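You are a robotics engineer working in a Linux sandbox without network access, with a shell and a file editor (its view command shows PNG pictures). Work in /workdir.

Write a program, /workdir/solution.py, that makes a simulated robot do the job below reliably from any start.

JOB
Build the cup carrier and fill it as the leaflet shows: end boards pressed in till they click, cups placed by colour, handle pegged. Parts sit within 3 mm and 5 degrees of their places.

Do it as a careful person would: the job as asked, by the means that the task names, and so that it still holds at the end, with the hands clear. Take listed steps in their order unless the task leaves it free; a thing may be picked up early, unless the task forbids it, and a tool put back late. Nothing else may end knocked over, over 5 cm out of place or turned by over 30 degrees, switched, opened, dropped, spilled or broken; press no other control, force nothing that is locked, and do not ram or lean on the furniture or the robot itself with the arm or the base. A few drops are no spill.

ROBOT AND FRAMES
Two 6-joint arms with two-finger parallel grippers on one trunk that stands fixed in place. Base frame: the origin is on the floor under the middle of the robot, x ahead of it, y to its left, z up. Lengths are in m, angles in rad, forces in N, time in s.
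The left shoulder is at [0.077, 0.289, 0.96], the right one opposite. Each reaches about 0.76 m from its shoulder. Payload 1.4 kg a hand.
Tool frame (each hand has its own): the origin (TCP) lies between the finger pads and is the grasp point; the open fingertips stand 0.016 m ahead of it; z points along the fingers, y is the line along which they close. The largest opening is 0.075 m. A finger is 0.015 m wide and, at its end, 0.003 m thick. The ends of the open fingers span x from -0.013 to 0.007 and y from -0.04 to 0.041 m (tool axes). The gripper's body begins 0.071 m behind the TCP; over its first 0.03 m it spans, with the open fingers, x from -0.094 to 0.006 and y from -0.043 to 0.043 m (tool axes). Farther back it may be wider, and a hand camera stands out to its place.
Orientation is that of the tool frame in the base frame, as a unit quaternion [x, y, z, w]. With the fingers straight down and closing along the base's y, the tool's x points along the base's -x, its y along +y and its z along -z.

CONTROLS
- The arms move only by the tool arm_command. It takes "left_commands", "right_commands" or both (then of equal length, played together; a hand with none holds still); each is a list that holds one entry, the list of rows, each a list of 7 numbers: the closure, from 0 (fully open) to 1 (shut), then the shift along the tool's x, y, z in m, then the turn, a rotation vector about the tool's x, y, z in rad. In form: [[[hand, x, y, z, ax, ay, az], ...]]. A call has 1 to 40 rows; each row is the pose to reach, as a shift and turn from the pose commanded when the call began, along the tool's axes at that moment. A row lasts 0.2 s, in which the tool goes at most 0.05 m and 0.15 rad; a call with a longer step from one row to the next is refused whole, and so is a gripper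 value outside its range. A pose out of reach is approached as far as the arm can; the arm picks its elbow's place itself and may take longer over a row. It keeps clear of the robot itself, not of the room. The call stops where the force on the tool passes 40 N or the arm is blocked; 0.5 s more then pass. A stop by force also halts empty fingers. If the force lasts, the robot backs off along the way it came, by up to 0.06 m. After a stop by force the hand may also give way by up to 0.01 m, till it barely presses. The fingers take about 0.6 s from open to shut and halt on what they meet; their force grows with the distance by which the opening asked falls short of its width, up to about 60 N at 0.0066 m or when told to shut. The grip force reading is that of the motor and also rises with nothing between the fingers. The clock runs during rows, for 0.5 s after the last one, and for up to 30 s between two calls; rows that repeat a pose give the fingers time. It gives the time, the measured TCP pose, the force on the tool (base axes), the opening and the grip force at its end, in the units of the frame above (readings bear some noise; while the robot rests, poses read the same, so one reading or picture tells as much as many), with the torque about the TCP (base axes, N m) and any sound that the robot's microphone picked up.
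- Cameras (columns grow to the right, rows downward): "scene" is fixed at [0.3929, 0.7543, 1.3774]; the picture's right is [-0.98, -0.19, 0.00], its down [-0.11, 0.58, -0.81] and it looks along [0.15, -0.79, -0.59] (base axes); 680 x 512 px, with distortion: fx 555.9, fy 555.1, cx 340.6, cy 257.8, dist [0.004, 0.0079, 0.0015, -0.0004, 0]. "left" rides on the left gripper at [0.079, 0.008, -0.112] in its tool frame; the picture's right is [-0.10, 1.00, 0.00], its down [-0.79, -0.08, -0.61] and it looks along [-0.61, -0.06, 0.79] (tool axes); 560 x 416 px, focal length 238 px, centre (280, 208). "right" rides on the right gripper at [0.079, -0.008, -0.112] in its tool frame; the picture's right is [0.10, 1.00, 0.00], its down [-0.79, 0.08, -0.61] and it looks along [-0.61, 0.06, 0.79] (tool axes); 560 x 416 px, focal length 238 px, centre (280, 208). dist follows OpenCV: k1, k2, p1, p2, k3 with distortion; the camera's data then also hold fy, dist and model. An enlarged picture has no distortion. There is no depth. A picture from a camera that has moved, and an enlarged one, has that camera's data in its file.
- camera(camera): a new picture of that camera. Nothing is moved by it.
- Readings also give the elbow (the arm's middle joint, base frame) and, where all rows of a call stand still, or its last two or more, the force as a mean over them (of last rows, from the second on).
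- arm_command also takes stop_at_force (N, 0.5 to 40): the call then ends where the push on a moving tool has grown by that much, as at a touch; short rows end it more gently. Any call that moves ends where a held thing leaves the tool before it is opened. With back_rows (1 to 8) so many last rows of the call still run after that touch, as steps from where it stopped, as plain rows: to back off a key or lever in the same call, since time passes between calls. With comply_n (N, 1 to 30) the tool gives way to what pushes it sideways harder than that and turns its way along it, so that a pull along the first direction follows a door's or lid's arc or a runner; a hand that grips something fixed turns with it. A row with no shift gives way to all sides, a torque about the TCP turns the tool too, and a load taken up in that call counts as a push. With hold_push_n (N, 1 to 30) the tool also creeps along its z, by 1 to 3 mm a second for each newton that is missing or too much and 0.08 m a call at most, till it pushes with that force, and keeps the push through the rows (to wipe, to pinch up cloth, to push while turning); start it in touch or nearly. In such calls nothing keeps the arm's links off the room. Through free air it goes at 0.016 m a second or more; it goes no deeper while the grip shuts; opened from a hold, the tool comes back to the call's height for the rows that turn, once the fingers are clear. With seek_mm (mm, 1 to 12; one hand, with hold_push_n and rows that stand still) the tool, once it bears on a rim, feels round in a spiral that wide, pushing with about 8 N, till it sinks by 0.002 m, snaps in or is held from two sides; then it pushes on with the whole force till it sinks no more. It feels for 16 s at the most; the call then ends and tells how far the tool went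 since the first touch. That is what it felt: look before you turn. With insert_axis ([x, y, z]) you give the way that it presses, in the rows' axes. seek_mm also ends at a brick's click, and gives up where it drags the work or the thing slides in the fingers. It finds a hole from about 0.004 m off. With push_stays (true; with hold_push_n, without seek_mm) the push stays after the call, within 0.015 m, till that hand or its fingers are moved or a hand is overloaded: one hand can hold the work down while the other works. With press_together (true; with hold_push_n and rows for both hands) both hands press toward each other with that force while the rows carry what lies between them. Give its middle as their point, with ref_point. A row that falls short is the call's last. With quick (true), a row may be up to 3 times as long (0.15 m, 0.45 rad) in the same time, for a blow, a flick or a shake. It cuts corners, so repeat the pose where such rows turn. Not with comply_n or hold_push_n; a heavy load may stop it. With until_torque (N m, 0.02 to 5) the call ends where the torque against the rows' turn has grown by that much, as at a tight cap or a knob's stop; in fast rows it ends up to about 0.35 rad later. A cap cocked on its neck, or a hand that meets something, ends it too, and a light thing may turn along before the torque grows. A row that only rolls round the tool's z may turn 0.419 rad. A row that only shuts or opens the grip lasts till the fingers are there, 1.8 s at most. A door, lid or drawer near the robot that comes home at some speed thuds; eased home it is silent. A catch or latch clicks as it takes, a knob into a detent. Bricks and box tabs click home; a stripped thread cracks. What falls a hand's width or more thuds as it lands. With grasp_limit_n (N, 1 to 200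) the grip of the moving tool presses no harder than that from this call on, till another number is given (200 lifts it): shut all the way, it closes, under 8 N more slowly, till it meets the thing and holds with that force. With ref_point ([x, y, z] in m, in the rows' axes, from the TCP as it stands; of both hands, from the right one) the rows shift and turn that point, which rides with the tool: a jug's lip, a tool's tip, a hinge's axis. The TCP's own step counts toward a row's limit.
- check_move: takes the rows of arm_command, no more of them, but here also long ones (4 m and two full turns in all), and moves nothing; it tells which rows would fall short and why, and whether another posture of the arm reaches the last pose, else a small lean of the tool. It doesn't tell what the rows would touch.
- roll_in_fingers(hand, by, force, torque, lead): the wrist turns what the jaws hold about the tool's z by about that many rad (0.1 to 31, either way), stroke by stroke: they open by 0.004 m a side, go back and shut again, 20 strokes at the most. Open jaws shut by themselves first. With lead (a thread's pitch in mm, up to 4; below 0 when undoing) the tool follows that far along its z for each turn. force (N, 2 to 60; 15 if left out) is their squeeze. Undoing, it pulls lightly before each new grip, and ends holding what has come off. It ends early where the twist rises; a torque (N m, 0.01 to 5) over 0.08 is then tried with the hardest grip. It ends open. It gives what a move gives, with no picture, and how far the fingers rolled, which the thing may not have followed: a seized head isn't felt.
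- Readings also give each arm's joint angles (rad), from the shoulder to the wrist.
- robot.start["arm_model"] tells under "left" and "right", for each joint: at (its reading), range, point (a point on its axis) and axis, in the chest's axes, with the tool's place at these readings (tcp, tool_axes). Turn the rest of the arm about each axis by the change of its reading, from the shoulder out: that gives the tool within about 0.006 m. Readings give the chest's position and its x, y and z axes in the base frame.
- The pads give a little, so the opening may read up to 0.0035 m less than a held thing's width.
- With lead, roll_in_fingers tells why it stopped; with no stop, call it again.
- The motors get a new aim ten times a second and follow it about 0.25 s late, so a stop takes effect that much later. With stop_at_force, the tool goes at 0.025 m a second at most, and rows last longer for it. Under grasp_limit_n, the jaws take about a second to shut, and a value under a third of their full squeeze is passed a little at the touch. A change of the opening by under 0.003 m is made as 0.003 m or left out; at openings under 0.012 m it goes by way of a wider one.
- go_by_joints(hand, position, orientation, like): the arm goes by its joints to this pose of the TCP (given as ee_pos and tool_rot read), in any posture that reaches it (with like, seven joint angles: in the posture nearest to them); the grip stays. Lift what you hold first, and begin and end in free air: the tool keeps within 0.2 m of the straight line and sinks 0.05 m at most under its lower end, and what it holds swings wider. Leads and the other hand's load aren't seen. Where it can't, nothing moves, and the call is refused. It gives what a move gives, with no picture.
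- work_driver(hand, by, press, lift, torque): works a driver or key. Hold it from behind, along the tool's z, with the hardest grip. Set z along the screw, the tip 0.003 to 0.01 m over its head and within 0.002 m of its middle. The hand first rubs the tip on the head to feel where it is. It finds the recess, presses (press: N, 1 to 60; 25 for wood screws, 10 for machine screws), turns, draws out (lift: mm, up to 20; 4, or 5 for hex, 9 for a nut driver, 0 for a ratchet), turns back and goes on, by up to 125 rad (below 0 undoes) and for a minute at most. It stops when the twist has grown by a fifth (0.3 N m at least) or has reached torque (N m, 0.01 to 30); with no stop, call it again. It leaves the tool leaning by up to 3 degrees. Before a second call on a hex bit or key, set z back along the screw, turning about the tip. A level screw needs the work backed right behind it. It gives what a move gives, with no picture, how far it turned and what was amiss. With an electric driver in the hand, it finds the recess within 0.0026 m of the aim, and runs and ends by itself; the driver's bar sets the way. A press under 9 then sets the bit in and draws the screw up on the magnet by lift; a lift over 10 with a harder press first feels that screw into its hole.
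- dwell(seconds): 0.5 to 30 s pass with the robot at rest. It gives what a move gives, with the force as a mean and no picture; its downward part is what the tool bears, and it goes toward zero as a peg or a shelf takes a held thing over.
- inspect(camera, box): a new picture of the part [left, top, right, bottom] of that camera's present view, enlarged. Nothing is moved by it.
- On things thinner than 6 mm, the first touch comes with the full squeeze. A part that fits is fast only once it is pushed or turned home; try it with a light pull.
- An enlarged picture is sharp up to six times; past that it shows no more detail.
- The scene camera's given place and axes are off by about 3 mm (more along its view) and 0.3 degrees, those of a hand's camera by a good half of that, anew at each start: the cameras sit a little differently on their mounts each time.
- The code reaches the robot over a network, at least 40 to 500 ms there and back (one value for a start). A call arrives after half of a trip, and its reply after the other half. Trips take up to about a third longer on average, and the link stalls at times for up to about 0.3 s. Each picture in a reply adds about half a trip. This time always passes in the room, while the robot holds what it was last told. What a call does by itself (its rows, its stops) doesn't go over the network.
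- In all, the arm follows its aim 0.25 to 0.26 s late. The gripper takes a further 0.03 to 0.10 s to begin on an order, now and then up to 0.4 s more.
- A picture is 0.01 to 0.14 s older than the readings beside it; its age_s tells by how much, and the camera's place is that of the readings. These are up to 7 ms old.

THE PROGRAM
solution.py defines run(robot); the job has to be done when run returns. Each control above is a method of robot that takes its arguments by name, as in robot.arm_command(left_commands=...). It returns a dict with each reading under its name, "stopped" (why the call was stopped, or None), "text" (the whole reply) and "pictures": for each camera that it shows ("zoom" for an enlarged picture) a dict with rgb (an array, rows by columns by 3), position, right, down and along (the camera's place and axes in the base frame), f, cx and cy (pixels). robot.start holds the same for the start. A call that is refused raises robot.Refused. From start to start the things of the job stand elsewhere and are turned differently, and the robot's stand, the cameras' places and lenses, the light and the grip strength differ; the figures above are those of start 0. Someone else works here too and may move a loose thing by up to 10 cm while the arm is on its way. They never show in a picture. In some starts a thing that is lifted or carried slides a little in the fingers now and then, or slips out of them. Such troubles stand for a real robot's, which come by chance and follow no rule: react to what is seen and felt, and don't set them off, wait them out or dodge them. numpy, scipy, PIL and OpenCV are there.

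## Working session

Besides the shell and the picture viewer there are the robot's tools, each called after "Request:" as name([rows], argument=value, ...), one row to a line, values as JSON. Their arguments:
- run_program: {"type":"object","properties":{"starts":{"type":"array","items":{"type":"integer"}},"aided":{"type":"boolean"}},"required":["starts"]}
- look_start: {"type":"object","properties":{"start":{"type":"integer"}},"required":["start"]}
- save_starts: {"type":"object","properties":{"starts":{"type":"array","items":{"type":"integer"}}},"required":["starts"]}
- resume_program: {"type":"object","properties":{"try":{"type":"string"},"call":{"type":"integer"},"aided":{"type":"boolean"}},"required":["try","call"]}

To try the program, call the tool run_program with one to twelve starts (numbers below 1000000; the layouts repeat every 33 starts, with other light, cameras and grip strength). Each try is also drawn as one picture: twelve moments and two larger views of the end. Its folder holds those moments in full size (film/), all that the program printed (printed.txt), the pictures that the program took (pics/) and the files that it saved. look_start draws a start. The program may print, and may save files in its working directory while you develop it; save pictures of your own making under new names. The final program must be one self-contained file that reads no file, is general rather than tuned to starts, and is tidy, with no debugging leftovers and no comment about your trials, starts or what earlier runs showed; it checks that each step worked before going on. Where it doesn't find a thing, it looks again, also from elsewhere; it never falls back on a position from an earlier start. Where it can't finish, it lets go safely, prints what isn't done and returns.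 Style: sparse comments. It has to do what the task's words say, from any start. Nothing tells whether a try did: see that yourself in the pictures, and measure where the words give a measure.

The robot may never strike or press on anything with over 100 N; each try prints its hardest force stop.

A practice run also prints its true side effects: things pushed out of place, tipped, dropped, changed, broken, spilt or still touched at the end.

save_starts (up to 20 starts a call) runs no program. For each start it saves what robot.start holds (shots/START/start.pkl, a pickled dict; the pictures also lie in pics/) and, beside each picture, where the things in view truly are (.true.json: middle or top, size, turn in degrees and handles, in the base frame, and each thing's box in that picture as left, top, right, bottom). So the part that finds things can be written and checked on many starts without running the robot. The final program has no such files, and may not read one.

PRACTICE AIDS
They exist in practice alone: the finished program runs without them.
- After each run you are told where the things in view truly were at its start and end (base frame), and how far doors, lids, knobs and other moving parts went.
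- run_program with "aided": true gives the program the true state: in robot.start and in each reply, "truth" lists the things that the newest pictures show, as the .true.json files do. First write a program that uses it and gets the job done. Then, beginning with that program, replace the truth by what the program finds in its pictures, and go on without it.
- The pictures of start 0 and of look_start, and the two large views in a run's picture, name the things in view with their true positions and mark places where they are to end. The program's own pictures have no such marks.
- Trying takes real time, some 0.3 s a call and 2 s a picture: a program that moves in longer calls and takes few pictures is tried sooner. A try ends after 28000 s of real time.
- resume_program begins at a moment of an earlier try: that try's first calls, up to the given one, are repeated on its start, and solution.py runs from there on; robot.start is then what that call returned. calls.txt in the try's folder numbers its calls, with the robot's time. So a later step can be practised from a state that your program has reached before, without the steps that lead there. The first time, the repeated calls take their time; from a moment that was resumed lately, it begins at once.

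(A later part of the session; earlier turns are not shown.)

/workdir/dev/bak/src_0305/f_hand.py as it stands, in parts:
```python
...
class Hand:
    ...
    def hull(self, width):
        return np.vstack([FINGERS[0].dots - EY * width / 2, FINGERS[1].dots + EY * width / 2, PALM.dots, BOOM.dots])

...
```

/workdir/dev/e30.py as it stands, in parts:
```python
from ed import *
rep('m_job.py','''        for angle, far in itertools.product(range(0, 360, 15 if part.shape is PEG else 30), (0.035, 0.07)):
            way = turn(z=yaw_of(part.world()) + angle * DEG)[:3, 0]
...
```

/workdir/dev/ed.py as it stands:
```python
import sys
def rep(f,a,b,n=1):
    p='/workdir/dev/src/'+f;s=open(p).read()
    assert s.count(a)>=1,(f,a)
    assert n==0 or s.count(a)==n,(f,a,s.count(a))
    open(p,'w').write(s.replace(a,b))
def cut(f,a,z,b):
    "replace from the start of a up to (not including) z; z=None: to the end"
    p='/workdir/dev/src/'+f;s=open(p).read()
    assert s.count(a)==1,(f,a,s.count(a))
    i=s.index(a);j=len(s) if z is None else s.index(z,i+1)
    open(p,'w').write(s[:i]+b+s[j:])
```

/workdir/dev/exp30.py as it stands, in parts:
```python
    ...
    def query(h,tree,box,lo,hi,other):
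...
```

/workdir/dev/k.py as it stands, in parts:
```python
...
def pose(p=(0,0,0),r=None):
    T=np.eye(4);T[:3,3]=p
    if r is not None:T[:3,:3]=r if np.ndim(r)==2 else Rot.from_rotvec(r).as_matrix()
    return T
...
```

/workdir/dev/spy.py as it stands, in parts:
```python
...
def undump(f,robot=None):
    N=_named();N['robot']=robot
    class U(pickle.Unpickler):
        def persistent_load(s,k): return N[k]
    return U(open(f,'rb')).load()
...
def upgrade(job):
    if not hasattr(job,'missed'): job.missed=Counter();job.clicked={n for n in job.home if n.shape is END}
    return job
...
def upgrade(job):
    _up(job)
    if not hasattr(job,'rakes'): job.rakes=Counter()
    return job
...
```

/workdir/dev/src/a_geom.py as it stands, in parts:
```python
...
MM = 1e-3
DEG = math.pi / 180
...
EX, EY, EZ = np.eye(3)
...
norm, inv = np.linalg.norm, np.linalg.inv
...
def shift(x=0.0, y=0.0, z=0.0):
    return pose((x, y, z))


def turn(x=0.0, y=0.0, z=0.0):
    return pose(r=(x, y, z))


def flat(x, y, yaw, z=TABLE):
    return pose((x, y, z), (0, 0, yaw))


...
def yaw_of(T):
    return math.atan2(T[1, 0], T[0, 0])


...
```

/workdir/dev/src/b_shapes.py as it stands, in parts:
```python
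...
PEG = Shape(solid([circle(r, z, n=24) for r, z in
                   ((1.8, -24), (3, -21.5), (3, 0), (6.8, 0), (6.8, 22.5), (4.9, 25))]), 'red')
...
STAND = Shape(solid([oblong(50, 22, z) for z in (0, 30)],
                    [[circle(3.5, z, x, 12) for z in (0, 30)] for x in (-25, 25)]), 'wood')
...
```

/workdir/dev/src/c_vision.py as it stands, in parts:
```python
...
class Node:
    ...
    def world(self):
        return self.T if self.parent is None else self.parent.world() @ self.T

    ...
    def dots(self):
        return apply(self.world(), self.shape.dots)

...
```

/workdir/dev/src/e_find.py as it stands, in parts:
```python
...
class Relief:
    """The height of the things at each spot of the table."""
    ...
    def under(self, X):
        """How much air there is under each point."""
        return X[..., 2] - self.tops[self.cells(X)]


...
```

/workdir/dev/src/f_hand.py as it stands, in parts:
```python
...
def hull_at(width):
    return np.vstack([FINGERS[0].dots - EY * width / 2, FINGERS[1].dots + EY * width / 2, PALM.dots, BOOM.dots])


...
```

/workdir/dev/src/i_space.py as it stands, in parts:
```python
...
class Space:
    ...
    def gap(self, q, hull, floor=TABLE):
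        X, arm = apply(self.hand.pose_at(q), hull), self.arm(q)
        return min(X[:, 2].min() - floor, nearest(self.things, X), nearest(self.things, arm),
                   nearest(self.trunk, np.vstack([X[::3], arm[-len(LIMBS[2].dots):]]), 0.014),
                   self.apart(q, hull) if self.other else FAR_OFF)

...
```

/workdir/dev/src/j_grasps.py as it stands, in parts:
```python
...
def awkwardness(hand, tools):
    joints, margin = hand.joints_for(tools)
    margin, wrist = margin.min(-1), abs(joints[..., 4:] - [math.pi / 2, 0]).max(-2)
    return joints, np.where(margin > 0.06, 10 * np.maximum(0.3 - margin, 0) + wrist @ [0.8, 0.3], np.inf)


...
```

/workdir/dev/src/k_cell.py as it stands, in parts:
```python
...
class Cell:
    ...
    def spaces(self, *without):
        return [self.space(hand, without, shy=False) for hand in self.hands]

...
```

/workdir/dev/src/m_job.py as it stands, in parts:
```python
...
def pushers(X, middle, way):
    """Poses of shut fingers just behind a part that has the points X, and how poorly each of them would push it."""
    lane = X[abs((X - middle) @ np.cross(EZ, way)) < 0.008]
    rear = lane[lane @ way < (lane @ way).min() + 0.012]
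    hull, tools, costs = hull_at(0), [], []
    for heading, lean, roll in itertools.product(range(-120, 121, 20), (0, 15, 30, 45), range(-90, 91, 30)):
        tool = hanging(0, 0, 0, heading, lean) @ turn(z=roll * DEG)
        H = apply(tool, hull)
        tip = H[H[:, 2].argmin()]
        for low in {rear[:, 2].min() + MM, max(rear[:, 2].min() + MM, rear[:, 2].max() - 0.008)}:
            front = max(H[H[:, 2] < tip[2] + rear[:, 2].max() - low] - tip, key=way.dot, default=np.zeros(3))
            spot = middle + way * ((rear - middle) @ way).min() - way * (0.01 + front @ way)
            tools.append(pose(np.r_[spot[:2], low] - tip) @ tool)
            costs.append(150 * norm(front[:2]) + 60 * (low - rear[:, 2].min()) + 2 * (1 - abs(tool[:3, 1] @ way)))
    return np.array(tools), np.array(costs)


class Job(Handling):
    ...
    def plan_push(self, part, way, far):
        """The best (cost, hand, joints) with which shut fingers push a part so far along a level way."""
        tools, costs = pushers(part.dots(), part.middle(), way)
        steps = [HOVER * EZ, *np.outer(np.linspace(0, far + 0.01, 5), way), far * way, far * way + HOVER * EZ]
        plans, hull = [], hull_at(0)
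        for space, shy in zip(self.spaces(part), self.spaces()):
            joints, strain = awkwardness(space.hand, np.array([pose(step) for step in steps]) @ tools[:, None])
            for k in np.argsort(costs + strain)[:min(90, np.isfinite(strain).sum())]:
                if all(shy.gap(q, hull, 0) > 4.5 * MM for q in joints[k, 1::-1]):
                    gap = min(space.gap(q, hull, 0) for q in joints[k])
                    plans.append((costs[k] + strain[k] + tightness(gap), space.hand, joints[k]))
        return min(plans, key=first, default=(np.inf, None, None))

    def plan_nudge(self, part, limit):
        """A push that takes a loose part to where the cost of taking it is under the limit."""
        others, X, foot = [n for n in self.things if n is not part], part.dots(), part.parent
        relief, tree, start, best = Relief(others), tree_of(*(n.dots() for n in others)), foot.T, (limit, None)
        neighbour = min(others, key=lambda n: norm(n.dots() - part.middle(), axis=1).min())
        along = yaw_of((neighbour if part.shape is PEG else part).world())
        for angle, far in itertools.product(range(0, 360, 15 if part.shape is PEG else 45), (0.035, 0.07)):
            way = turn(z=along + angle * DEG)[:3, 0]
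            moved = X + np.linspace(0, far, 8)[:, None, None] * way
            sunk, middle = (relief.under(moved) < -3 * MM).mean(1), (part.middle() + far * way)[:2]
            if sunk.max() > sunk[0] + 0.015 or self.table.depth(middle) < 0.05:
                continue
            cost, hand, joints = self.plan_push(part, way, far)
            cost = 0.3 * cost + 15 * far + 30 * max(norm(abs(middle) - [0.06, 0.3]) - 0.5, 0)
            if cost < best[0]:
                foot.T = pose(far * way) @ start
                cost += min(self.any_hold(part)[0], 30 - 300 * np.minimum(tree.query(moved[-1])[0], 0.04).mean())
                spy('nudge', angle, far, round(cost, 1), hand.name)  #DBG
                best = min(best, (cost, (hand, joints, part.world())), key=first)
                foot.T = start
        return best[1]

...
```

```bash
cd /workdir/dev; cat > t109.py <<'E'
from off2 import *
J,_=undump(f'../runs/035_start96/ck0806.pkl');upgrade(J)
part=J.pegs[0];foot=part.parent
st=[n for n in J.things if n.shape is STAND][0]
st.parent.T=flat(.5,-.42,.2)
for x,y,yaw in ((-20,-29,1),(56.8,10,94),(-7,30,2)):
  foot.T=st.world()@shift(x*MM,y*MM)@turn(z=yaw*DEG)
  others, X = [n for n in J.things if n is not part], part.dots()
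  relief=Relief(others)
  for angle, far in itertools.product(range(0, 360, 15), (0.035, 0.07)):
    way = turn(z=yaw_of(st.world()) + angle * DEG)[:3, 0]
    if abs(way@part.world()[:3,2])<.8: continue
    moved = X + np.linspace(0, far, 8)[:, None, None] * way
    sunk = (relief.under(moved) < -3 * MM).mean(1)
    if sunk.max()>.3: continue
    print(angle,far,sunk.round(2),round(J.plan_push(part,way,far)[0],1),flush=True)
  print()
E
OMP_NUM_THREADS=1 python t109.py
```

```text
0 0.035 [0.17 0.15 0.15 0.18 0.19 0.15 0.14 0.18] inf
0 0.07 [0.17 0.15 0.19 0.14 0.2  0.13 0.1  0.  ] inf
180 0.035 [0.17 0.18 0.15 0.12 0.17 0.18 0.15 0.11] 6.4
180 0.07 [0.17 0.15 0.17 0.15 0.11 0.03 0.   0.  ] 6.5
195 0.035 [0.17 0.08 0.02 0.   0.   0.   0.   0.  ] inf
195 0.07 [0.17 0.02 0.   0.   0.   0.   0.   0.  ] inf
210 0.035 [0.17 0.02 0.   0.   0.   0.   0.   0.  ] inf
210 0.07 [0.17 0.   0.   0.   0.   0.   0.   0.  ] inf
330 0.035 [0.17 0.04 0.   0.   0.   0.   0.   0.  ] inf
330 0.07 [0.17 0.   0.   0.   0.   0.   0.   0.  ] inf
345 0.035 [0.17 0.1  0.02 0.   0.   0.   0.   0.  ] inf
345 0.07 [0.17 0.02 0.   0.   0.   0.   0.   0.  ] inf

60 0.035 [0.1  0.03 0.   0.   0.   0.   0.   0.  ] inf
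60 0.07 [0.1 0.  0.  0.  0.  0.  0.  0. ] inf
75 0.035 [0.1  0.05 0.01 0.   0.   0.   0.   0.  ] inf
75 0.07 [0.1  0.01 0.   0.   0.   0.   0.   0.  ] inf
90 0.035 [0.1  0.08 0.03 0.   0.   0.   0.   0.  ] inf
90 0.07 [0.1  0.03 0.   0.   0.   0.   0.   0.  ] inf
105 0.035 [0.1  0.11 0.1  0.06 0.09 0.07 0.08 0.05] inf
105 0.07 [0.1  0.1  0.09 0.08 0.   0.   0.   0.  ] inf
120 0.035 [0.1  0.15 0.21 0.23 0.15 0.16 0.13 0.1 ] inf
120 0.07 [0.1  0.21 0.15 0.13 0.06 0.   0.   0.  ] inf
270 0.035 [0.1  0.14 0.19 0.2  0.2  0.16 0.21 0.16] inf
270 0.07 [0.1  0.19 0.2  0.21 0.13 0.06 0.   0.  ] inf
285 0.035 [0.1  0.09 0.06 0.01 0.   0.   0.   0.  ] inf
285 0.07 [0.1  0.06 0.   0.   0.   0.   0.   0.  ] inf
300 0.035 [0.1  0.05 0.   0.   0.   0.   0.   0.  ] inf
300 0.07 [0.1 0.  0.  0.  0.  0.  0.  0. ] inf

0 0.035 [0.08 0.08 0.07 0.04 0.08 0.06 0.07 0.04] inf
0 0.07 [0.08 0.07 0.08 0.07 0.04 0.01 0.   0.  ] inf
15 0.035 [0.08 0.02 0.   0.   0.   0.   0.   0.  ] inf
15 0.07 [0.08 0.   0.   0.   0.   0.   0.   0.  ] inf
30 0.035 [0.08 0.   0.   0.   0.   0.   0.   0.  ] inf
30 0.07 [0.08 0.   0.   0.   0.   0.   0.   0.  ] inf
150 0.035 [0.08 0.   0.   0.   0.   0.   0.   0.  ] inf
150 0.07 [0.08 0.   0.   0.   0.   0.   0.   0.  ] inf
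165 0.035 [0.08 0.01 0.   0.   0.   0.   0.   0.  ] inf
165 0.07 [0.08 0.   0.   0.   0.   0.   0.   0.  ] inf
180 0.035 [0.08 0.04 0.06 0.09 0.08 0.04 0.06 0.09] inf
180 0.07 [0.08 0.06 0.08 0.06 0.08 0.04 0.03 0.  ] inf
```

```bash
cd /workdir/dev; cat > e31.py <<'E'
from ed import *
cut('m_job.py','''            tools.append(pose(np.r_[spot[:2], low] - tip) @ tool)''','''    return np.array(tools), np.array(costs)''','''            for aside in (0, -5 * MM, 5 * MM):
                tools.append(pose(np.r_[spot[:2], low] - tip + aside * np.cross(EZ, way)) @ tool)
                costs.append(150 * norm(front[:2]) + 60 * (low - rear[:, 2].min()) + 2 * (1 - abs(tool[:3, 1] @ way))
                             + 300 * abs(aside))
''')
cut('m_job.py','''        plans, hull = [], hull_at(0)
        for space, shy in''','''                    gap = min(space.gap(q, hull, 0) for q in joints[k])''','''        plans, hull = [], hull_at(0)
        for space, shy in zip(self.spaces(part), self.spaces()):
            joints, strain = awkwardness(space.hand, np.array([pose(step) for step in steps]) @ tools[:, None])
            tips = np.einsum('pij,kj->pki', tools[:, :3, :3], hull[hull[:, 2] > -0.02][::9]) + tools[:, None, :3, 3]
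            strain[shy.things.query(tips, distance_upper_bound=5 * MM)[0].min(1) < 5 * MM] = np.inf
            for k in np.argsort(costs + strain)[:min(60, np.isfinite(strain).sum())]:
                if min(shy.gap(q, hull, 0) for q in joints[k, :2]) > 4.5 * MM:
''')
rep('m_job.py','sunk.max() > sunk[0] + 0.015 or','sunk.max() > sunk[0] + (0.12 if part.shape is PEG else 0.015) or')
E
python e31.py; (OMP_NUM_THREADS=1 python t108.py 1 > /tmp/a.txt &  OMP_NUM_THREADS=1 python t108.py 2 > /tmp/b.txt; wait); cat /tmp/a.txt /tmp/b.txt | grep "picks 0"
```

```text
[-11. -30.   7.] -177 picks 0 hold inf ('nudge', array([-70.,  -0.])) 10 s
[56. 10.  7.] 94 picks 0 hold inf None 17 s
[ 56. -13.   7.] 88 picks 0 hold inf ('nudge', array([ -0., -35.])) 15 s
[-20. -29.   7.] 1 picks 0 hold inf ('nudge', array([-70.,  -0.])) 10 s
[-22.  31.   7.] -5 picks 0 hold inf ('nudge', array([-70.,   0.])) 14 s
[-57.  -9.   7.] 87 picks 0 hold inf None 14 s
[ 18. -30.   7.] -3 picks 0 hold inf ('nudge', array([70.,  0.])) 9 s
[ -2. -30.   7.] 178 picks 0 hold inf ('nudge', array([-70.,  -0.])) 10 s
[13. 31.  7.] -3 picks 0 hold inf ('nudge', array([70., -0.])) 13 s
[ -0. -30.   7.] -2 picks 0 hold inf ('nudge', array([70., -0.])) 9 s
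[-31.  33.   7.] -10 picks 0 hold inf ('nudge', array([-70.,   0.])) 16 s
[-6. 33.  7.] -172 picks 0 hold inf ('nudge', array([-70.,  -0.])) 12 s
[59. 17.  7.] -94 picks 0 hold inf ('nudge', array([-0., 70.])) 18 s
[-58. -14.   7.] 93 picks 0 hold inf ('nudge', array([  0., -35.])) 14 s
[-7. 30.  7.] 2 picks 0 hold inf ('nudge', array([70.,  0.])) 12 s
[ 60. -18.   7.] 94 picks 0 hold inf ('nudge', array([18., 68.])) 15 s
[60. 18.  7.] -96 picks 0 hold inf ('nudge', array([-0., 70.])) 17 s
```

```bash
cd /workdir/dev; sed -i 's/for x,y,yaw in (.*):/for x,y,yaw in ((56,10,94),(-57,-9,87)):/' t109.py; OMP_NUM_THREADS=1 python t109.py
```

```text
60 0.035 [0.12 0.05 0.   0.   0.   0.   0.   0.  ] inf
60 0.07 [0.12 0.   0.   0.   0.   0.   0.   0.  ] inf
75 0.035 [0.12 0.08 0.02 0.   0.   0.   0.   0.  ] inf
75 0.07 [0.12 0.02 0.   0.   0.   0.   0.   0.  ] inf
90 0.035 [0.12 0.1  0.04 0.   0.   0.   0.   0.  ] 6.1
90 0.07 [0.12 0.04 0.   0.   0.   0.   0.   0.  ] 6.2
105 0.035 [0.12 0.13 0.13 0.09 0.1  0.08 0.09 0.06] 6.5
105 0.07 [0.12 0.13 0.1  0.09 0.   0.   0.   0.  ] 6.0
120 0.035 [0.12 0.19 0.24 0.24 0.15 0.16 0.13 0.1 ] inf
120 0.07 [0.12 0.24 0.15 0.13 0.06 0.   0.   0.  ] inf
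270 0.035 [0.12 0.15 0.21 0.24 0.23 0.21 0.23 0.2 ] inf
270 0.07 [0.12 0.21 0.23 0.23 0.15 0.06 0.   0.  ] inf
285 0.035 [0.12 0.13 0.11 0.04 0.01 0.   0.   0.  ] inf
285 0.07 [0.12 0.11 0.01 0.   0.   0.   0.   0.  ] inf
300 0.035 [0.12 0.09 0.01 0.   0.   0.   0.   0.  ] inf
300 0.07 [0.12 0.01 0.   0.   0.   0.   0.   0.  ] inf

90 0.035 [0.18 0.19 0.14 0.09 0.04 0.03 0.03 0.  ] inf
90 0.07 [0.18 0.14 0.04 0.03 0.   0.   0.   0.  ] inf
105 0.035 [0.18 0.1  0.02 0.   0.   0.   0.   0.  ] inf
105 0.07 [0.18 0.02 0.   0.   0.   0.   0.   0.  ] inf
120 0.035 [0.18 0.04 0.   0.   0.   0.   0.   0.  ] inf
120 0.07 [0.18 0.   0.   0.   0.   0.   0.   0.  ] inf
240 0.035 [0.18 0.04 0.   0.   0.   0.   0.   0.  ] inf
240 0.07 [0.18 0.   0.   0.   0.   0.   0.   0.  ] inf
255 0.035 [0.18 0.11 0.06 0.03 0.   0.   0.   0.  ] inf
255 0.07 [0.18 0.06 0.   0.   0.   0.   0.   0.  ] inf
270 0.035 [0.18 0.18 0.21 0.2  0.16 0.1  0.08 0.06] inf
270 0.07 [0.18 0.21 0.16 0.08 0.   0.   0.   0.  ] inf
```

```bash
cd /workdir; for s in 88 89 90 91 92 93 94 95 97 98 99; do echo "== $s: $(tail -1 runs/035_start$s/log.txt)"; grep -n "UPSET\|SALVAGE\|MOVED\|stopped\|STOP" runs/035_start$s/log.txt | cut -c1-170; done
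```

```text
== 88: 874 1475s end 2006 230
== 89: 1330 2318s end 3666 325
114:161 317s    reply left heard: thud | stopped in row 11 (left hand): the held thing left the tool; the commanded pose is now the measured one
115:161 317s UPSET the cross slat slipped out of the left hand
130:177 354s SALVAGE cross slat 11.206855162062197 ('left', array([  48. ,   16. ,   21. ,    0. , -127.3,  127.3]), 0.006589690711151681, 4.246855162062197)
523:670 1265s SALVAGE handle bar inf None
== 90: 1020 2176s end 2673 261
457:593 1306s MOVED peg [ 595.5 -403.1  730.     0.    -0.     0.5] [ 648.7 -463.7  730.    -0.     0.   139.7]
653:827 1764s UPSET the peg is not where it was
664:841 1794s UPSET the peg was missed
675:853 1819s UPSET the peg slid in the fingers
679:861 1848s UPSET the peg had to be put aside
== 91: 916 1703s end 2258 248
416:554 1052s UPSET the blue cup is not where it was
== 92: 933 1586s end 2214 257
512:640 1059s MOVED peg block [ 535.2 -470.1  730.     0.    -0.    -2.8] [ 598.5 -342.3  730.     0.    -0.    92.6]
516:640 1059s SALVAGE handle bar inf None
530:648 1086s SALVAGE handle bar inf None
540:657 1116s MOVED peg block [ 596.1 -345.7  730.     0.    -0.    91.7] [ 532.9 -470.7  730.    -0.    -0.   178. ]
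544:657 1116s SALVAGE handle bar inf None
609:745 1272s    reply right stopped in row 8 (right hand): the held thing left the tool; the commanded pose is now the measured one
610:745 1272s UPSET the peg slipped out of the right hand
== 93: 833 1487s end 1992 212
441:581 1060s    reply right stopped in row 6 (right hand): the held thing left the tool; the commanded pose is now the measured one
442:581 1060s UPSET the white cup slipped out of the right hand
== 94: 870 1692s end 2293 249
== 95: 824 1509s end 2019 210
== 97: 873 1634s end 2140 233
165:233 442s UPSET the cross slat slid in the fingers
369:489 934s    reply right heard: thud | stopped in row 10 (right hand): the held thing left the tool; the commanded pose is now the measured one
370:489 934s UPSET the blue cup slipped out of the right hand
477:624 1195s    reply right stops so far: 1, the hardest at 40 N | stopped in row 1 (right hand): the force on the tool passed its limit at 40 N (the readings are from a
478:624 1195s UPSET the right arm was stopped: stopped in row 1 (right hand): the force on the tool passed its limit at 40 N (the readings are from after the stop); the c
== 98: 803 1387s end 1832 227
308:410 706s UPSET the blue cup is not where it was
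== 99: 870 1806s end 2380 261
140:194 417s UPSET the long slat does not go in
336:444 962s MOVED peg block [ 491.  -437.6  730.    -0.     0.    -0.3] [ 588.4 -374.2  730.    -0.     0.   116.1]
466:605 1296s UPSET the white cup is not where it was
468:606 1296s MOVED peg block [ 586.1 -374.6  730.    -0.     0.   115.9] [ 491.9 -440.5  730.    -0.     0.    -0.2]
```

```bash
cd /workdir/dev; cat src/c_vision.py; cat src/g_survey.py
```

```text
# ---------------------------------------------------------------- fitting the shapes to pictures

class Node:
    """A frame that rides on its parent; it may carry a shape, and `play` is how far it may be from where it was."""

    def __init__(self, name, shape=None, T=None, parent=None, play=None):
        self.name, self.shape, self.parent, self.play = name, shape, parent, play
        self.T = np.eye(4) if T is None else T
        self.seat, self.share = None, 1.0

    def world(self):
        return self.T if self.parent is None else self.parent.world() @ self.T

    def chain(self):
        return [self] + ([] if self.parent is None else self.parent.chain())

    def dots(self):
        return apply(self.world(), self.shape.dots)

    def middle(self):
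        return apply(self.world(), self.shape.centre)


def corners(node, T=None):
    return apply(node.world() if T is None else T, node.shape.corners)


def settle(poses):
    for node, T in poses.items():
        node.T = T


def camera_pose(picture):
    u, _, vt = np.linalg.svd(np.c_[picture['right'], picture['down'], picture['along']])
    return pose(picture['position'], u @ vt)


def sample(image, uv):
    flat_uv = np.asarray(uv, np.float32).reshape(-1, 2)
    n = len(flat_uv)
    grid = np.zeros((n // 1024 + 1, 1024, 2), np.float32)
    grid.reshape(-1, 2)[:n] = flat_uv
    out = cv2.remap(image, grid, None, cv2.INTER_LINEAR, borderMode=cv2.BORDER_REPLICATE)
    return out.reshape(-1, *image.shape[2:])[:n].reshape(np.shape(uv)[:-1] + image.shape[2:])


def hue_score(tone, hue):
    """How well tones (log colours, less that of the cloth) agree with a hue."""
    a, b, light = tone[..., 0] - tone[..., 1], tone[..., 1] - tone[..., 2], tone.mean(-1)
    if hue == 'wood':
        return ramp(a + b, 0.35, 0.58) * ramp(b - 0.35 * a, -0.05, 0.05) * ramp(a, 0, 0.1)
    if hue == 'red':
        return ramp(a - 2 * b, 0.1, 0.35) * ramp(a, 0.2, 0.4)
    if hue == 'green':
        return ramp(b - a, 0.15, 0.3) * ramp(a, 0.1, 0)
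    if hue == 'blue':
        return np.maximum(ramp(-a - b, 0.15, 0.35), ramp(-b, 0.02, 0.14) * ramp(light, -0.4, -0.8))
    if hue == 'white':
        return ramp(np.hypot(a - 0.17, b - 0.2), 0.2, 0.12) * ramp(light, -0.7, -0.4)
    if hue == 'dark':
        return ramp(light, -0.1, -0.4)
    return ramp(np.hypot(a, b), 0.14, 0.07)


class View:
    """A hand's picture, taken from the frame `eye` past the nodes in `body`."""

    def __init__(self, picture, eye, body=(), cloth=None):
        self.eye, self.body = eye, list(body)
        self.f = float(picture['f'])
        self.c = np.array([picture['cx'], picture['cy']], float) - PIXEL_MIDDLE
        self.rgb = np.ascontiguousarray(picture['rgb'])
        self.size = np.array(self.rgb.shape[1::-1])
        self.cloth = self.commonest_tone() if cloth is None else cloth
        self.tones, self.zoom = {}, 1.0

    def commonest_tone(self):
        spots = np.mgrid[0.3:0.7:0.005, -0.45:0.45:0.005, TABLE:TABLE + 1].reshape(3, -1).T
        tone = np.log(sample(cv2.blur(self.rgb, (5, 5)), self.project(spots[self.sees(spots, [])])) + 14.0)
        chroma = np.diff(tone)
        near = norm(chroma[::20, None] - chroma, axis=2) < 0.04
        return np.median(tone[near[near.sum(1).argmax()]], 0).astype(np.float32)

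    def tone(self, blur):
        if blur not in self.tones:
            self.tones[blur] = np.log(cv2.GaussianBlur(self.rgb.astype(np.float32), (0, 0), blur) + 14) - self.cloth
        return self.tones[blur]

    def freeze(self):
        """Cuts the view loose from its hand, which may then move on."""
        self.eye = Node('eye', T=self.eye.world())
        self.body = [Node(n.name, n.shape, inv(self.eye.T) @ n.world(), self.eye) for n in self.body]
        return self

    def cover(self, nodes):
        """The pixels that the nodes or the robot take up."""
        mask = np.zeros(self.rgb.shape[:2], np.uint8)
        for node in [*nodes, *self.body]:
            P = apply(inv(self.eye.world()) @ node.world(), node.shape.quads)
            for quad in np.round(self.pixels(P[P[..., 2].min(1) > 0.01])).astype(np.int32):
                cv2.fillConvexPoly(mask, quad, 1)
        return cv2.dilate(mask, np.ones((5, 5), np.uint8))

    def pixels(self, P):
        return self.f * P[..., :2] / np.maximum(P[..., 2:], 1e-3) + self.c

    def project(self, X):
        return self.pixels(apply(inv(self.eye.world()), X))

    def inside(self, uv, margin=2):
        return ((uv >= margin) & (uv <= self.size - 1 - margin)).all(-1)

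    def rays(self, uv):
        uv = np.asarray(uv, float)
        return np.concatenate([(uv - self.c) / self.f, np.ones(uv.shape[:-1] + (1,))], -1)

    def on_level(self, uv, z):
        T = self.eye.world()
        d = self.rays(uv) @ T[:3, :3].T
        return T[:3, 3] + d * ((z - T[2, 3]) / d[..., 2:])

    def sees(self, X, hiders, slack=0.4 * MM):
        from_world = inv(self.eye.world())
        P = apply(from_world, X)
        seen = (P[:, 2] > 0.02) & self.inside(self.pixels(P))
        reach = 1 - slack / norm(P, axis=1)
        for node in [*self.body, *hiders]:
            pick = np.flatnonzero(seen)
            if not len(pick):
                break
            s, T = node.shape, from_world @ node.world()
            origin, d = inv(T)[:3, 3], P[pick] @ T[:3, :3] + 1e-12
            t0, t1 = (s.lo - origin) / d, (s.hi - origin) / d
            enter, leave = np.minimum(t0, t1).max(1), np.maximum(t0, t1).min(1)
            near = (enter <= leave) & (leave > 0) & (enter < reach[pick])
            if not near.any():
                continue
            pick, d = pick[near], d[near]
            depth = ((s.quads[:, 0] - origin) * s.normals).sum(1)
            front = depth < -1e-7
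            V = s.quads[front] - origin
            walls = np.cross(V, np.roll(V, -1, 1)).transpose(1, 2, 0)
            i, j = np.nonzero(np.logical_and.reduce([d @ wall <= 1e-14 for wall in walls]))
            t = depth[front][j] / np.minimum((d[i] * s.normals[front][j]).sum(1), -1e-12)
            seen[pick[i[t < reach[pick[i]]]]] = False
        return seen

    def shows(self, node, hiders):
        """The area, in pixels, over which the node should show, and the part of it that has its hue."""
        T, s = node.world(), node.shape
        step = len(s.dots) // 400 + 1
        X = apply(T, s.dots[::step] + 0.5 * MM * s.facing[::step])
        sight = self.eye.world()[:3, 3] - X
        area = (sight * (s.facing[::step] @ T[:3, :3].T)).sum(1) / norm(sight, axis=1) ** 3
        area = np.maximum(area, 0) * self.sees(X, hiders) * step * (3.5 * MM * self.f) ** 2
        return area.sum(), area @ hue_score(sample(self.tone(0.7), self.project(X)), s.hue)


PIXEL_MIDDLE = 0.5


class Outline:
    """Points on the edges of a node that a view can see, and the picture's edges near each of them."""

    def __init__(self, view, node, hiders, gap):
        self.view, self.node = view, node
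        s, T = node.shape, inv(view.eye.world()) @ node.world()
        sight = unit(inv(T)[:3, 3] - (s.a + s.b) / 2)
        f1, f2 = (s.n1 * sight).sum(1), (s.n2 * sight).sum(1)
        rim = (f1 > 0) != (f2 > 0)
        A, B = apply(T, s.a), apply(T, s.b)
        k = np.flatnonzero((rim | (s.sharp & (f1 > 0))) & (np.maximum(A[:, 2], B[:, 2]) > 0.03))
        length = norm(np.cross(s.b[k] - s.a[k], sight[k]), axis=1) * view.f / np.maximum((A + B)[k, 2] / 2, 0.08)
        count = np.clip(np.round(length / gap), 1, 150).astype(int)
        e = np.repeat(k, count)
        along = (np.arange(len(e)) - np.repeat(np.cumsum(count) - count, count) + 0.5) / np.repeat(count, count)
        span = np.repeat(length / count, count)
        X = s.a[e] + (s.b - s.a)[e] * along[:, None]
        ok = span > (0.3 if s is PEG else 1.2)
        ok[ok] = view.sees(apply(node.world(), X[ok]), hiders)
        e = e[ok]
        self.X, self.span, self.rim = X[ok], np.minimum(span[ok], gap), rim[e]
        self.tangent, self.out = unit(s.b - s.a)[e], unit(s.n1 + s.n2)[e]
        self.weight = self.span / gap

    def locate(self):
        T = inv(self.view.eye.world()) @ self.node.world()
        self.P = apply(T, self.X)
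        return self.view.pixels(self.P)

    def aim(self):
        self.uv = self.locate()
        R = (inv(self.view.eye.world()) @ self.node.world())[:3, :3]
        self.along = unit(self.view.pixels(self.P + 1e-4 * self.tangent @ R.T) - self.uv)
        self.normal = self.along[:, ::-1] * [1, -1]
        outward = self.view.pixels(self.P + 1e-4 * self.out @ R.T) - self.uv
        self.normal *= np.where((self.normal * outward).sum(1) < 0, -1, 1)[:, None]

    def profile(self, reach, blur):
        """Strength of the picture's edges along each point's normal."""
        self.aim()
        step = max(0.5, blur * 0.6)
        pad = int(round((1.2 + blur) / step))
        offsets = np.arange(-int(reach / step) - pad, int(reach / step) + pad + 1) * step
        side = np.linspace(-0.4, 0.4, 5)[:, None, None] * self.span[:, None] * self.along
        grid = (self.uv + side)[:, :, None] + offsets[:, None] * self.normal[:, None]
        tone = sample(self.view.tone(blur), grid).mean(0)
        slope = (tone[:, pad + 1:tone.shape[1] - pad + 1] - tone[:, pad - 1:-pad - 1]) * (0.6 + blur) / step
        grey = slope.mean(2)
        strength = np.sqrt(grey ** 2 + 1.5 * ((slope - grey[..., None]) ** 2).sum(2))
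        own = hue_score(tone, self.node.shape.hue)
        inner, outer = own[:, :-2 * pad], own[:, 2 * pad:]
        fits = np.where(self.rim[:, None], inner, np.maximum(inner, outer))
        return offsets[pad:-pad], strength, 0.1 + 0.9 * fits

    def search(self, reach, blur):
        offsets, g, fits = self.profile(reach, blur)
        left, mid, right = g[:, :-2], g[:, 1:-1], g[:, 2:]
        worth = np.where((mid > left) & (mid >= right), ramp(mid, 0.015, 0.3) ** 0.7 * fits[:, 1:-1], 0)
        where = offsets[1:-1] + (offsets[1] - offsets[0]) * np.clip(
            (right - left) / np.maximum(2 * (2 * mid - left - right), 1e-9), -0.5, 0.5)
        top = np.argsort(-worth, 1)[:, :5]
        self.found, self.worth = np.take_along_axis(where, top, 1), np.take_along_axis(worth, top, 1)

    def match(self, width):
        miss = self.found - ((self.locate() - self.uv) * self.normal).sum(1)[:, None]
        w = self.worth * np.exp(-0.5 * (miss / width) ** 2)
        total = w.sum(1)
        return (w * miss).sum(1) / (total + 1e-9), total / (total + 0.12)

    def jacobian(self, free):
        eye, P = self.view.eye.world(), self.P
        grad = np.c_[self.normal, -(self.normal * P[:, :2]).sum(1) / P[:, 2]] * (self.view.f / P[:, 2:]) @ eye[:3, :3].T
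        X = apply(eye, P)
        J = np.zeros((len(P), 6 * len(free)))
        for i, node in enumerate(free):
            sign = (node in self.node.chain()) - (node in self.view.eye.chain())
            if sign:
                T = node.world()
                J[:, 6 * i:6 * i + 6] = sign * np.c_[grad @ T[:3, :3], np.cross(X - T[:3, 3], grad) @ T[:3, :3]]
        return J


COARSE = [(14, 2.0, 6, 3), (7, 1.2, 3, 1.5), (4, 0.7, 1.5, 0.7), (3, 0.7, 0.8, 0.6)]
FINE, WIDE = COARSE[1:], [(26, 3.2, 11, 5)] + COARSE


class Fit:
    """Moves the nodes in `free` (node: spread of its prior) till the edges of `nodes` lie on those in the views."""

    def __init__(self, views, nodes, hiders, free, stages=COARSE, priors=None, gap=9):
        order = list(free)
        priors = {**{n: n.T if n.seat is None else n.seat for n in order}, **(priors or {})}
        stiff = np.concatenate([np.maximum(free[n], 1e-6) ** -2.0 for n in order] or [np.zeros(0)])
        H = np.diag(stiff)
        for k, (reach, blur, wide, narrow) in enumerate(stages):
            if k in (0, len(stages) - 2):
                lines = [Outline(v, n, hiders, gap) for v in views for n in nodes]
                lines = [o for o in lines if len(o.X)]
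            scales = [o.view.zoom ** (0.3 + 0.23 * (len(stages) - 1 - k)) for o in lines]
            for o, scale in zip(lines, scales):
                o.search(reach * scale, blur * scale)
            J = np.vstack([o.jacobian(order) for o in lines] or [np.zeros((0, len(stiff)))])
            for width in np.geomspace(wide, narrow, 6) if lines and order else ():
                miss, w = np.hstack([np.array(o.match(width * s)) * [o.weight ** 0, o.weight / (1 + width * s) ** 2]
                                     for o, s in zip(lines, scales)])
                off = np.concatenate([twist(inv(priors[n]) @ n.T) for n in order])
                H = J.T @ (J * w[:, None]) + np.diag(stiff)
                step = 1.3 * np.linalg.solve(H, J.T @ (w * miss) - stiff * off)
                for i, n in enumerate(order):
                    n.T = n.T @ untwist(step[6 * i:6 * i + 6])
        self.lines, self.covariance = lines, inv(H)
        self.cost = sum(((twist(inv(priors[n]) @ n.T) / np.maximum(free[n], 1e-6)) ** 2).sum() for n in order)
        for o in lines:
            o.hold = o.match(0.8 * o.view.zoom ** 0.5)[1]

    def support(self, nodes, view=None):
        """The share of the nodes' edge points that the pictures bear out, and their number."""
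        lines = [o for o in self.lines if o.node in nodes and view in (None, o.view)]
        count = sum(o.weight.sum() for o in lines)
        return sum((o.hold * o.weight).sum() for o in lines) / max(count, 1e-6), count
# ---------------------------------------------------------------- the first look round

SURVEY = [(0.35, 0.10, 1.01, -10, 6, 0), (0.44, 0.12, 1.04, -15, 28, 0), (0.46, 0.30, 1.04, 0, 28, 0),
          (0.36, 0.34, 1.01, 5, 0, 0), (0.42, 0.24, 0.98, -90, 12, 0), (0.40, 0.12, 1.0, 60, 0, -20),
          (0.33, 0.36, 1.0, -50, 35, 0)]
PARKED = (0.28, 0.48, 1.0, 0, 0, 0)


def stance(hand, numbers):
    return hanging(*np.multiply(numbers, [1, hand.side, 1, hand.side, 1, hand.side]))


def calibrate(hands, base, sightings):
    """Fits the arms' errors and the base's place to sightings (hand, joints, camera pose from the base, doubt)."""
    start = base.T
    weights = [np.linalg.cholesky(inv(0.3 * doubt + np.diag(spread(0.4, 0.4, 0.07, 0.07) ** 2))).T
               for *_, doubt in sightings]

    def misses(x):
        for hand, errors in zip(hands, x[3:].reshape(2, -1)):
            hand.set_errors(errors)
        base.T = start @ flat(*x[:3] * 0.03, 0)
        return np.r_[np.concatenate([keep * W @ twist(inv(base.T @ seen) @ hand.pose_at(q) @ hand.eye.T)
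                                     for (hand, q, seen, _), W, keep in zip(sightings, weights, kept)]), x]

    kept, x = np.ones(len(sightings)), np.zeros(3 + 2 * len(ERRORS))
    while True:
        x = least_squares(misses, x, method='lm', ftol=1e-3).x
        errors = norm(misses(x)[:-len(x)].reshape(-1, 6), axis=1)
        spy('calibration', errors.round(1), round(x @ x))  #DBG
        if errors.max() < 6:
            return kept.sum(), x @ x
        kept[errors.argmax()] = 0


def sighting(hand, q, view, base):
    fit = Fit([view], [base], [base], {view.eye: spread(15, 15, 2, 2)})
    if evidence([view], [base], [base], fit) > 0.65 and fit.support([base])[1] > 40:
        return [(hand, q, inv(base.T) @ view.eye.T, fit.covariance)]
    return []


def survey(hands, base):
    """Takes pictures all over the table, and learns from the base in them how each arm is off."""
    shots, sightings = [], []
    for hand in hands:
        hand.slack = np.eye(4)
        hand.jump(stance(hand, PARKED))
    for hand in hands:
        for numbers in SURVEY:
            hand.jump(stance(hand, numbers))
            shots.append((hand, hand.q, hand.view().freeze()))
        hand.jump(stance(hand, PARKED))
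    for hand in hands:
        for _, q, view in (shot for shot in shots if shot[0] is hand):
            found = Node('base', BASE)
            if search([view], found, [found], [], MIDDLE, 0.014, math.pi, spread(15, 15, 4, 5), 3) > 0.75:
                if not sightings:
                    base.T = flat(*found.T[:2, 3], yaw_of(found.T))
                found.T = found.T @ turn(z=0 if found.T[:, 0] @ base.T[:, 0] > 0 else math.pi)
                sightings += sighting(hand, q, view, found)
            if sum(s[0] is hand for s in sightings) > 1:
                break
    for final in (False, False, True):
        if len({s[0] for s in sightings}) < 2:
            return None
        kept, strain = calibrate(hands, base, sightings)
        for hand, q, view in shots:
            view.eye.T = hand.pose_at(q) @ hand.eye.T
        if not final:
            sightings = [s for shot in shots for s in sighting(*shot, base)]
    for hand in hands:
        hand.refresh()
    fair = kept >= max(7, len(sightings) - 2) and strain < 90 and min(
        sum(s[0] is hand for s in sightings) for hand in hands) > 2
    return [view for *_, view in shots] if fair else None
```

```bash
cd /workdir/dev; sed -n 1,128p src/e_find.py; sed -n 160,260p src/e_find.py
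```

```text
# ---------------------------------------------------------------- finding things on the table

CELL = 2 * MM
WOODEN_RIM = 0.012
LOOSE, STRAY = spread(3, 0, 0, 2), spread(3, 3, 2, 2)


class Area:
    """A level rectangle, from its low and its high corner in axes that are turned by `yaw`."""

    def __init__(self, ends, yaw=0.0):
        self.ends, self.yaw, self.axes = np.array(ends), yaw, turn(z=yaw)[:2, :2]

    def depth(self, X):
        """How far inside each point is."""
        X = X[..., :2] @ self.axes
        return np.minimum(X - self.ends[0], self.ends[1] - X).min(-1)

    def near(self, spot, far):
        return Area(np.clip(spot[:2] @ self.axes + [[-far], [far]], *self.ends), self.yaw)

    def lattice(self, margin=0.0):
        X = np.array(list(itertools.product(*self.ends.T))) @ self.axes.T
        lines = (np.arange(lo - margin, hi + margin, CELL) for lo, hi in zip(X.min(0), X.max(0)))
        return np.stack(np.meshgrid(*lines, indexing='ij'), -1)


ANYWHERE, MIDDLE = Area([[0.1, -0.76], [1.0, 0.76]]), Area([[0.08, -0.35], [0.81, 0.35]])


def overhead(views, hues, spots, z, known):
    """A map of the level z: 1 where the views show one of the hues, -1 where they show another, 0 where unseen."""
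    total, weight = np.zeros((2,) + spots.shape[:2], np.float32)
    for view in views:
        T = inv(view.eye.world())
        P = (spots @ T[:3, :2].T + (T[:3, 2] * z + T[:3, 3])).astype(np.float32)
        uv = view.pixels(P).astype(np.float32)
        free = 1 - view.cover(known).astype(np.float32)
        score = (2 * np.max([hue_score(view.tone(0.7), hue) for hue in hues], 0) - 1) * free
        w = (P[..., 2] > 0.05) * (0.4 / norm(P, axis=-1)) ** 3
        total += w * cv2.remap(score.astype(np.float32), uv, None, cv2.INTER_LINEAR)
        weight += w * cv2.remap(free, uv, None, cv2.INTER_LINEAR)
    return total / (weight + 0.02)


def find_table(views):
    """The rectangle that fits the cloth most tightly at its near edge and at its sides."""
    spots = ANYWHERE.lattice()
    cloth = ndimage.binary_opening(overhead(views, ['cloth'], spots, TABLE, []) > 0.3, np.ones((7, 7)))
    labels, count = ndimage.label(cloth)
    if not count:
        raise Failed('the table is not in sight')
    sizes = np.bincount(labels.ravel())[1:]
    X = spots[np.isin(labels, 1 + np.flatnonzero(sizes > 0.3 * sizes.max()))]
    areas = [Area(np.percentile(X @ turn(z=yaw)[:2, :2], [0.2, 99.8], axis=0), yaw)
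             for yaw in np.arange(-8, 8.1, 0.25) * DEG]
    return min(areas, key=lambda a: np.ptp(a.ends[:, 1]) + X.mean(0) @ a.axes[:, 0] - a.ends[0, 0])


def footprint(root, nodes):
    quads = np.vstack([apply(inv(root.world()) @ n.world(), n.shape.quads) for n in nodes])[..., 1::-1] / CELL
    half = int(norm(quads, axis=-1).max()) + 7
    inner = np.zeros((2 * half + 1,) * 2, np.uint8)
    for quad in np.round((quads + half) * 16).astype(np.int32):
        cv2.fillConvexPoly(inner, quad, 1, shift=4)
    inner = ndimage.binary_fill_holes(inner)
    away = ndimage.distance_transform_edt(~inner)
    ring = (away > 1) & (away < 5.5)
    return (inner / inner.sum() - 0.7 * ring / ring.sum()).astype(np.float32), half


def likely_places(views, root, nodes, known, area, level, period):
    """Poses on the table at which the nodes' footprint stands out, best first."""
    template, half = footprint(root, nodes)
    spots = area.lattice(half * CELL)
    hues = {n.shape.hue for n in nodes}
    seen = overhead(views, hues, spots, TABLE + level,
                    [n for n in known if n.shape.hue in hues or corners(n)[:, 2].max() > TABLE + level])
    best, yaws = np.full((2,) + seen.shape, -1, np.float32)
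    for yaw in np.arange(0, period + 1e-6, min(2.5 / half, 0.26)):
        M = cv2.getRotationMatrix2D((half, half), yaw / DEG, 1)
        score = cv2.filter2D(seen, -1, cv2.warpAffine(template, M, template.shape))
        yaws[score > best] = yaw
        best = np.maximum(best, score)
    best[area.depth(spots) < (WOODEN_RIM if 'wood' in hues else -WOODEN_RIM)] = -1
    while best.max() > 0.35:
        k = np.unravel_index(best.argmax(), best.shape)
        yield flat(*spots[k], yaws[k])
        best[norm(spots - spots[k], axis=-1) < 0.014] = -1


def evidence(views, nodes, hiders, fit):
    """From 0 to 1: how well edges and hues bear the nodes out; blur takes some of the hue from a small thing."""
    areas, hues = np.transpose([v.shows(n, hiders) for v in views for n in nodes])
    share, count = fit.support(nodes)
    gain = 1.2 + 7 / math.sqrt(areas.max() + 50)
    return share * min(1, gain * hues.sum() / (areas.sum() + 1e-6)) * count / (count + 2)


def weigh(views, root, nodes, known, play):
    """Fits nodes that ride on `root` to the views that show them best, and tells the evidence for them."""
    hiders = known + nodes
    chosen = sorted(views, key=lambda v: -v.shows(nodes[len(nodes) // 2], hiders)[0])[:4]
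    eyes = {v.eye: v.eye.T for v in chosen if len(chosen) > 1}
    fit = Fit(chosen, nodes, hiders, {root: play, **dict.fromkeys(eyes, spread(1.5, 1.5, 0.4, 0.4))})
    worth = evidence(chosen, nodes, hiders, fit)
    settle(eyes)
    taken = any(n.shape is k.shape and norm(n.middle() - k.middle()) < 0.9 * min(n.shape.hi - n.shape.lo)
                for n in nodes for k in known)
    return 0.0 if taken else worth


def search(views, root, nodes, known, area, level, period, play=spread(8, 0, 0, 5), count=5, seen=False):
    """Puts `root` where the views show its nodes best, and tells the evidence for that.

    What has been `seen` before may still be where it was, and has not been turned right round."""
    best, was = (0.0, root.T), root.T
    for k, place in enumerate(itertools.chain([was] * seen, likely_places(views, root, nodes, known, area, level, period))):
        if k >= (count if best[0] > 0.6 else 4 * count):
            break
        for yaw in (0, math.pi)[:1 + (period > math.pi)]:
            root.T = place @ turn(z=yaw)
            if not seen or root.T[:, 0] @ was[:, 0] > 0:
                best = max(best, (weigh(views, root, nodes, known, play), root.T), key=first)
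    root.T = best[1]
    return best[0]


        plain = table.depth(view.on_level(np.indices(view.size).T, TABLE)) > 0.006
        plain = plain * (1 - view.cover([n for n in known if n.shape is LEAFLET]))
        edges *= (ramp(strength - ndimage.gaussian_filter(strength, 2.5), 0.002, 0.025) / (abs(edges) + 1e-9)
                  * cv2.erode(fresh, np.ones((4, 4))) * own.clip(0.3) * plain)
        area = own * (1 + plain * (1 - view.cover([n for n in known if n.shape.hue == hue]))) - 1
        self.depth, self.maps = depth, np.dstack([area, edges.real, edges.imag])

    def blur(self, sigma):
        maps = cv2.GaussianBlur(self.maps.astype(np.float32), (0, 0), sigma) * np.float32([1, sigma + 1, sigma + 1])
        self.blurred = np.dstack([maps, self.depth])

    def score(self, poses, marks):
        """How much of the traces a part would account for at each pose; marks are (point, two normals, way)."""
        T = (self.from_world @ poses).astype(np.float32)
        P, n1, n2, way = (np.einsum('pij,kj->pki', T[:, :3, :3], m, optimize=True) for m in marks)
        P += T[:, None, :3, 3]
        uv, z = self.view.pixels(P), np.maximum(P[..., 2], 0.1)
        area, cos, sin, depth = np.moveaxis(sample(self.blurred, uv), -1, 0)
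        front = np.maximum(-np.minimum((n1 * P).sum(-1), (n2 * P).sum(-1)), 0)
        u, v = np.moveaxis(way[..., :2] - way[..., 2:] * P[..., :2] / z[..., None], -1, 0)
        along = (cos * (v * v - u * u) - 2 * sin * u * v) / (np.hypot(u, v) + 1e-9)
        worth = np.where(marks[3].any(1), (front > 0) * along, area * front / z) / z
        return (worth * (self.view.inside(uv) & (z < depth + 0.01))).sum(1)


def marks_on(shape, random, count=120):
    """Sample points on the faces and on the sharp edges of a shape, weighted by what they stand for."""
    k = random.choice(len(shape.dots), count)
    faces = shape.dots[k], *[shape.facing[k] * len(shape.dots) * (3.5 * MM) ** 2 / count] * 2, 0 * shape.dots[k]
    length = norm(shape.b - shape.a, axis=1) * shape.sharp
    k = random.choice(len(length), count, p=length / length.sum())
    way = (shape.b - shape.a)[k]
    edges = (shape.a[k] + way * random.random((count, 1)), shape.n1[k], shape.n2[k],
             unit(way) * length.sum() * EDGE_WORTH / count)
    return np.concatenate([faces, edges], 1).astype(np.float32)


EDGE_WORTH = 5 * MM


def jolted(poses, centre, shifts, turns):
    moves = np.tile(np.eye(4), (len(poses), 1, 1))
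    moves[:, :3, :3] = Rotation.from_rotvec(turns).as_matrix()
    moves[:, :3, 3] = centre + shifts - moves[:, :3, :3] @ centre
    return poses @ moves


def fallen_poses(views, part, known, table, count=8000):
    """Poses in which a part may have come to rest, best first: many guesses, each of which climbs by itself."""
    shape, random = part.shape, np.random.default_rng(len(views))
    traces, marks = [Traces(view, shape.hue, known, table) for view in views], marks_on(shape, random)
    relief = Relief([n for n in known if n.shape is not LEAFLET])

    def judge(poses):
        X = np.einsum('pij,kj->pki', poses[:, :3, :3], marks[0], optimize=True) + poses[:, None, :3, 3]
        poses[:, 2, 3] -= np.minimum(X[..., 2].min(1) - TABLE, np.maximum(relief.under(X).min(1), 0))
        return sum(t.score(poses, marks) for t in traces)

    poses = np.tile(part.world(), (count, 1, 1))
    level = Rotation.from_euler('yxz', np.c_[random.integers(4, size=(count, 2)) * math.pi / 2, random.uniform(0, 7, count)])
    poses[::2, :3, :3] = level.as_matrix()[::2]
    poses[:, :3, 3] = part.middle() - poses[:, :3, :3] @ shape.centre
    wildness = random.random((count, 1)) ** 2
    poses[:, :3, 3] += random.normal(size=(count, 3)) * (0.1 * wildness + 0.01 * EZ)
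    poses = jolted(poses, shape.centre, 0, random.normal(size=(count, 3)) * wildness * random.random((count, 1)))
    for sigma, keep, rounds in ((4, 800, 16), (2.5, 250, 40), (1.3, 80, 80)):
        for t in traces:
            t.blur(sigma)
        worth = judge(poses)
        poses, worth = poses[np.argsort(-worth)[:keep]], -np.sort(-worth)[:keep]
        for _ in range(rounds):
            d = random.normal(size=(keep, 6)) * (random.random((keep, 6)) < 0.4) * sigma * 7 ** random.random((keep, 1)) * MM
            turns = d[:, 3:] / (shape.radius ** 2 - ((shape.hi - shape.lo) / 2) ** 2) ** 0.5
            turns[:, 0] += math.pi / 2 * random.integers(4, size=keep) * (random.random(keep) < 0.1)
            trial = jolted(poses, shape.centre, d[:, :3], turns)
            gain = judge(trial) - worth
            poses[gain > 0], worth = trial[gain > 0], worth + np.maximum(gain, 0)
    spy('fallen', (-np.sort(-worth)[:50:5] * 1e3).round(1))  #DBG
    while worth.max() > 0:
        best = poses[worth.argmax()]
        yield best
        worth[norm(apply(inv(best), poses[:, :3, :3] @ shape.centre + poses[:, :3, 3]) - shape.centre, axis=1) < 0.005] = 0


def comb(views, part, known, table):
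    """Looks for a part that may lie anyhow near where it was; tells the evidence for the pose that it gives it."""
    best, foot, centre = (0.0, part.world()), part.parent, part.shape.centre
    candidates = list(itertools.islice(fallen_poses([v for v in views if v.zoom == 1], part, known, table), 4))
    part.T, foot.play = np.eye(4), STRAY
    for T, roll in itertools.product(candidates, range(0, 360, 90 if part.shape is BAR else 180)):
        foot.T = T @ pose(centre) @ turn(x=roll * DEG) @ pose(-centre)
        best = max(best, (weigh(views, foot, [part], known, 2 * STRAY), foot.T), key=first)
    foot.T = best[1]
    up = foot.T[2, :3]
    if abs(up).max() > 0.996 and part.shape.hue == 'wood' and corners(part)[:, 2].min() < TABLE + 4 * MM:
        part.T = pose(r=foot.T[:3, :3]) @ pose(r=np.cross(np.round(up), up))
        part.T[2, 3] = -corners(part, part.T)[:, 2].min()
        foot.T, foot.play = flat(*foot.T[:2, 3], 0), LOOSE
    return best[0]
```

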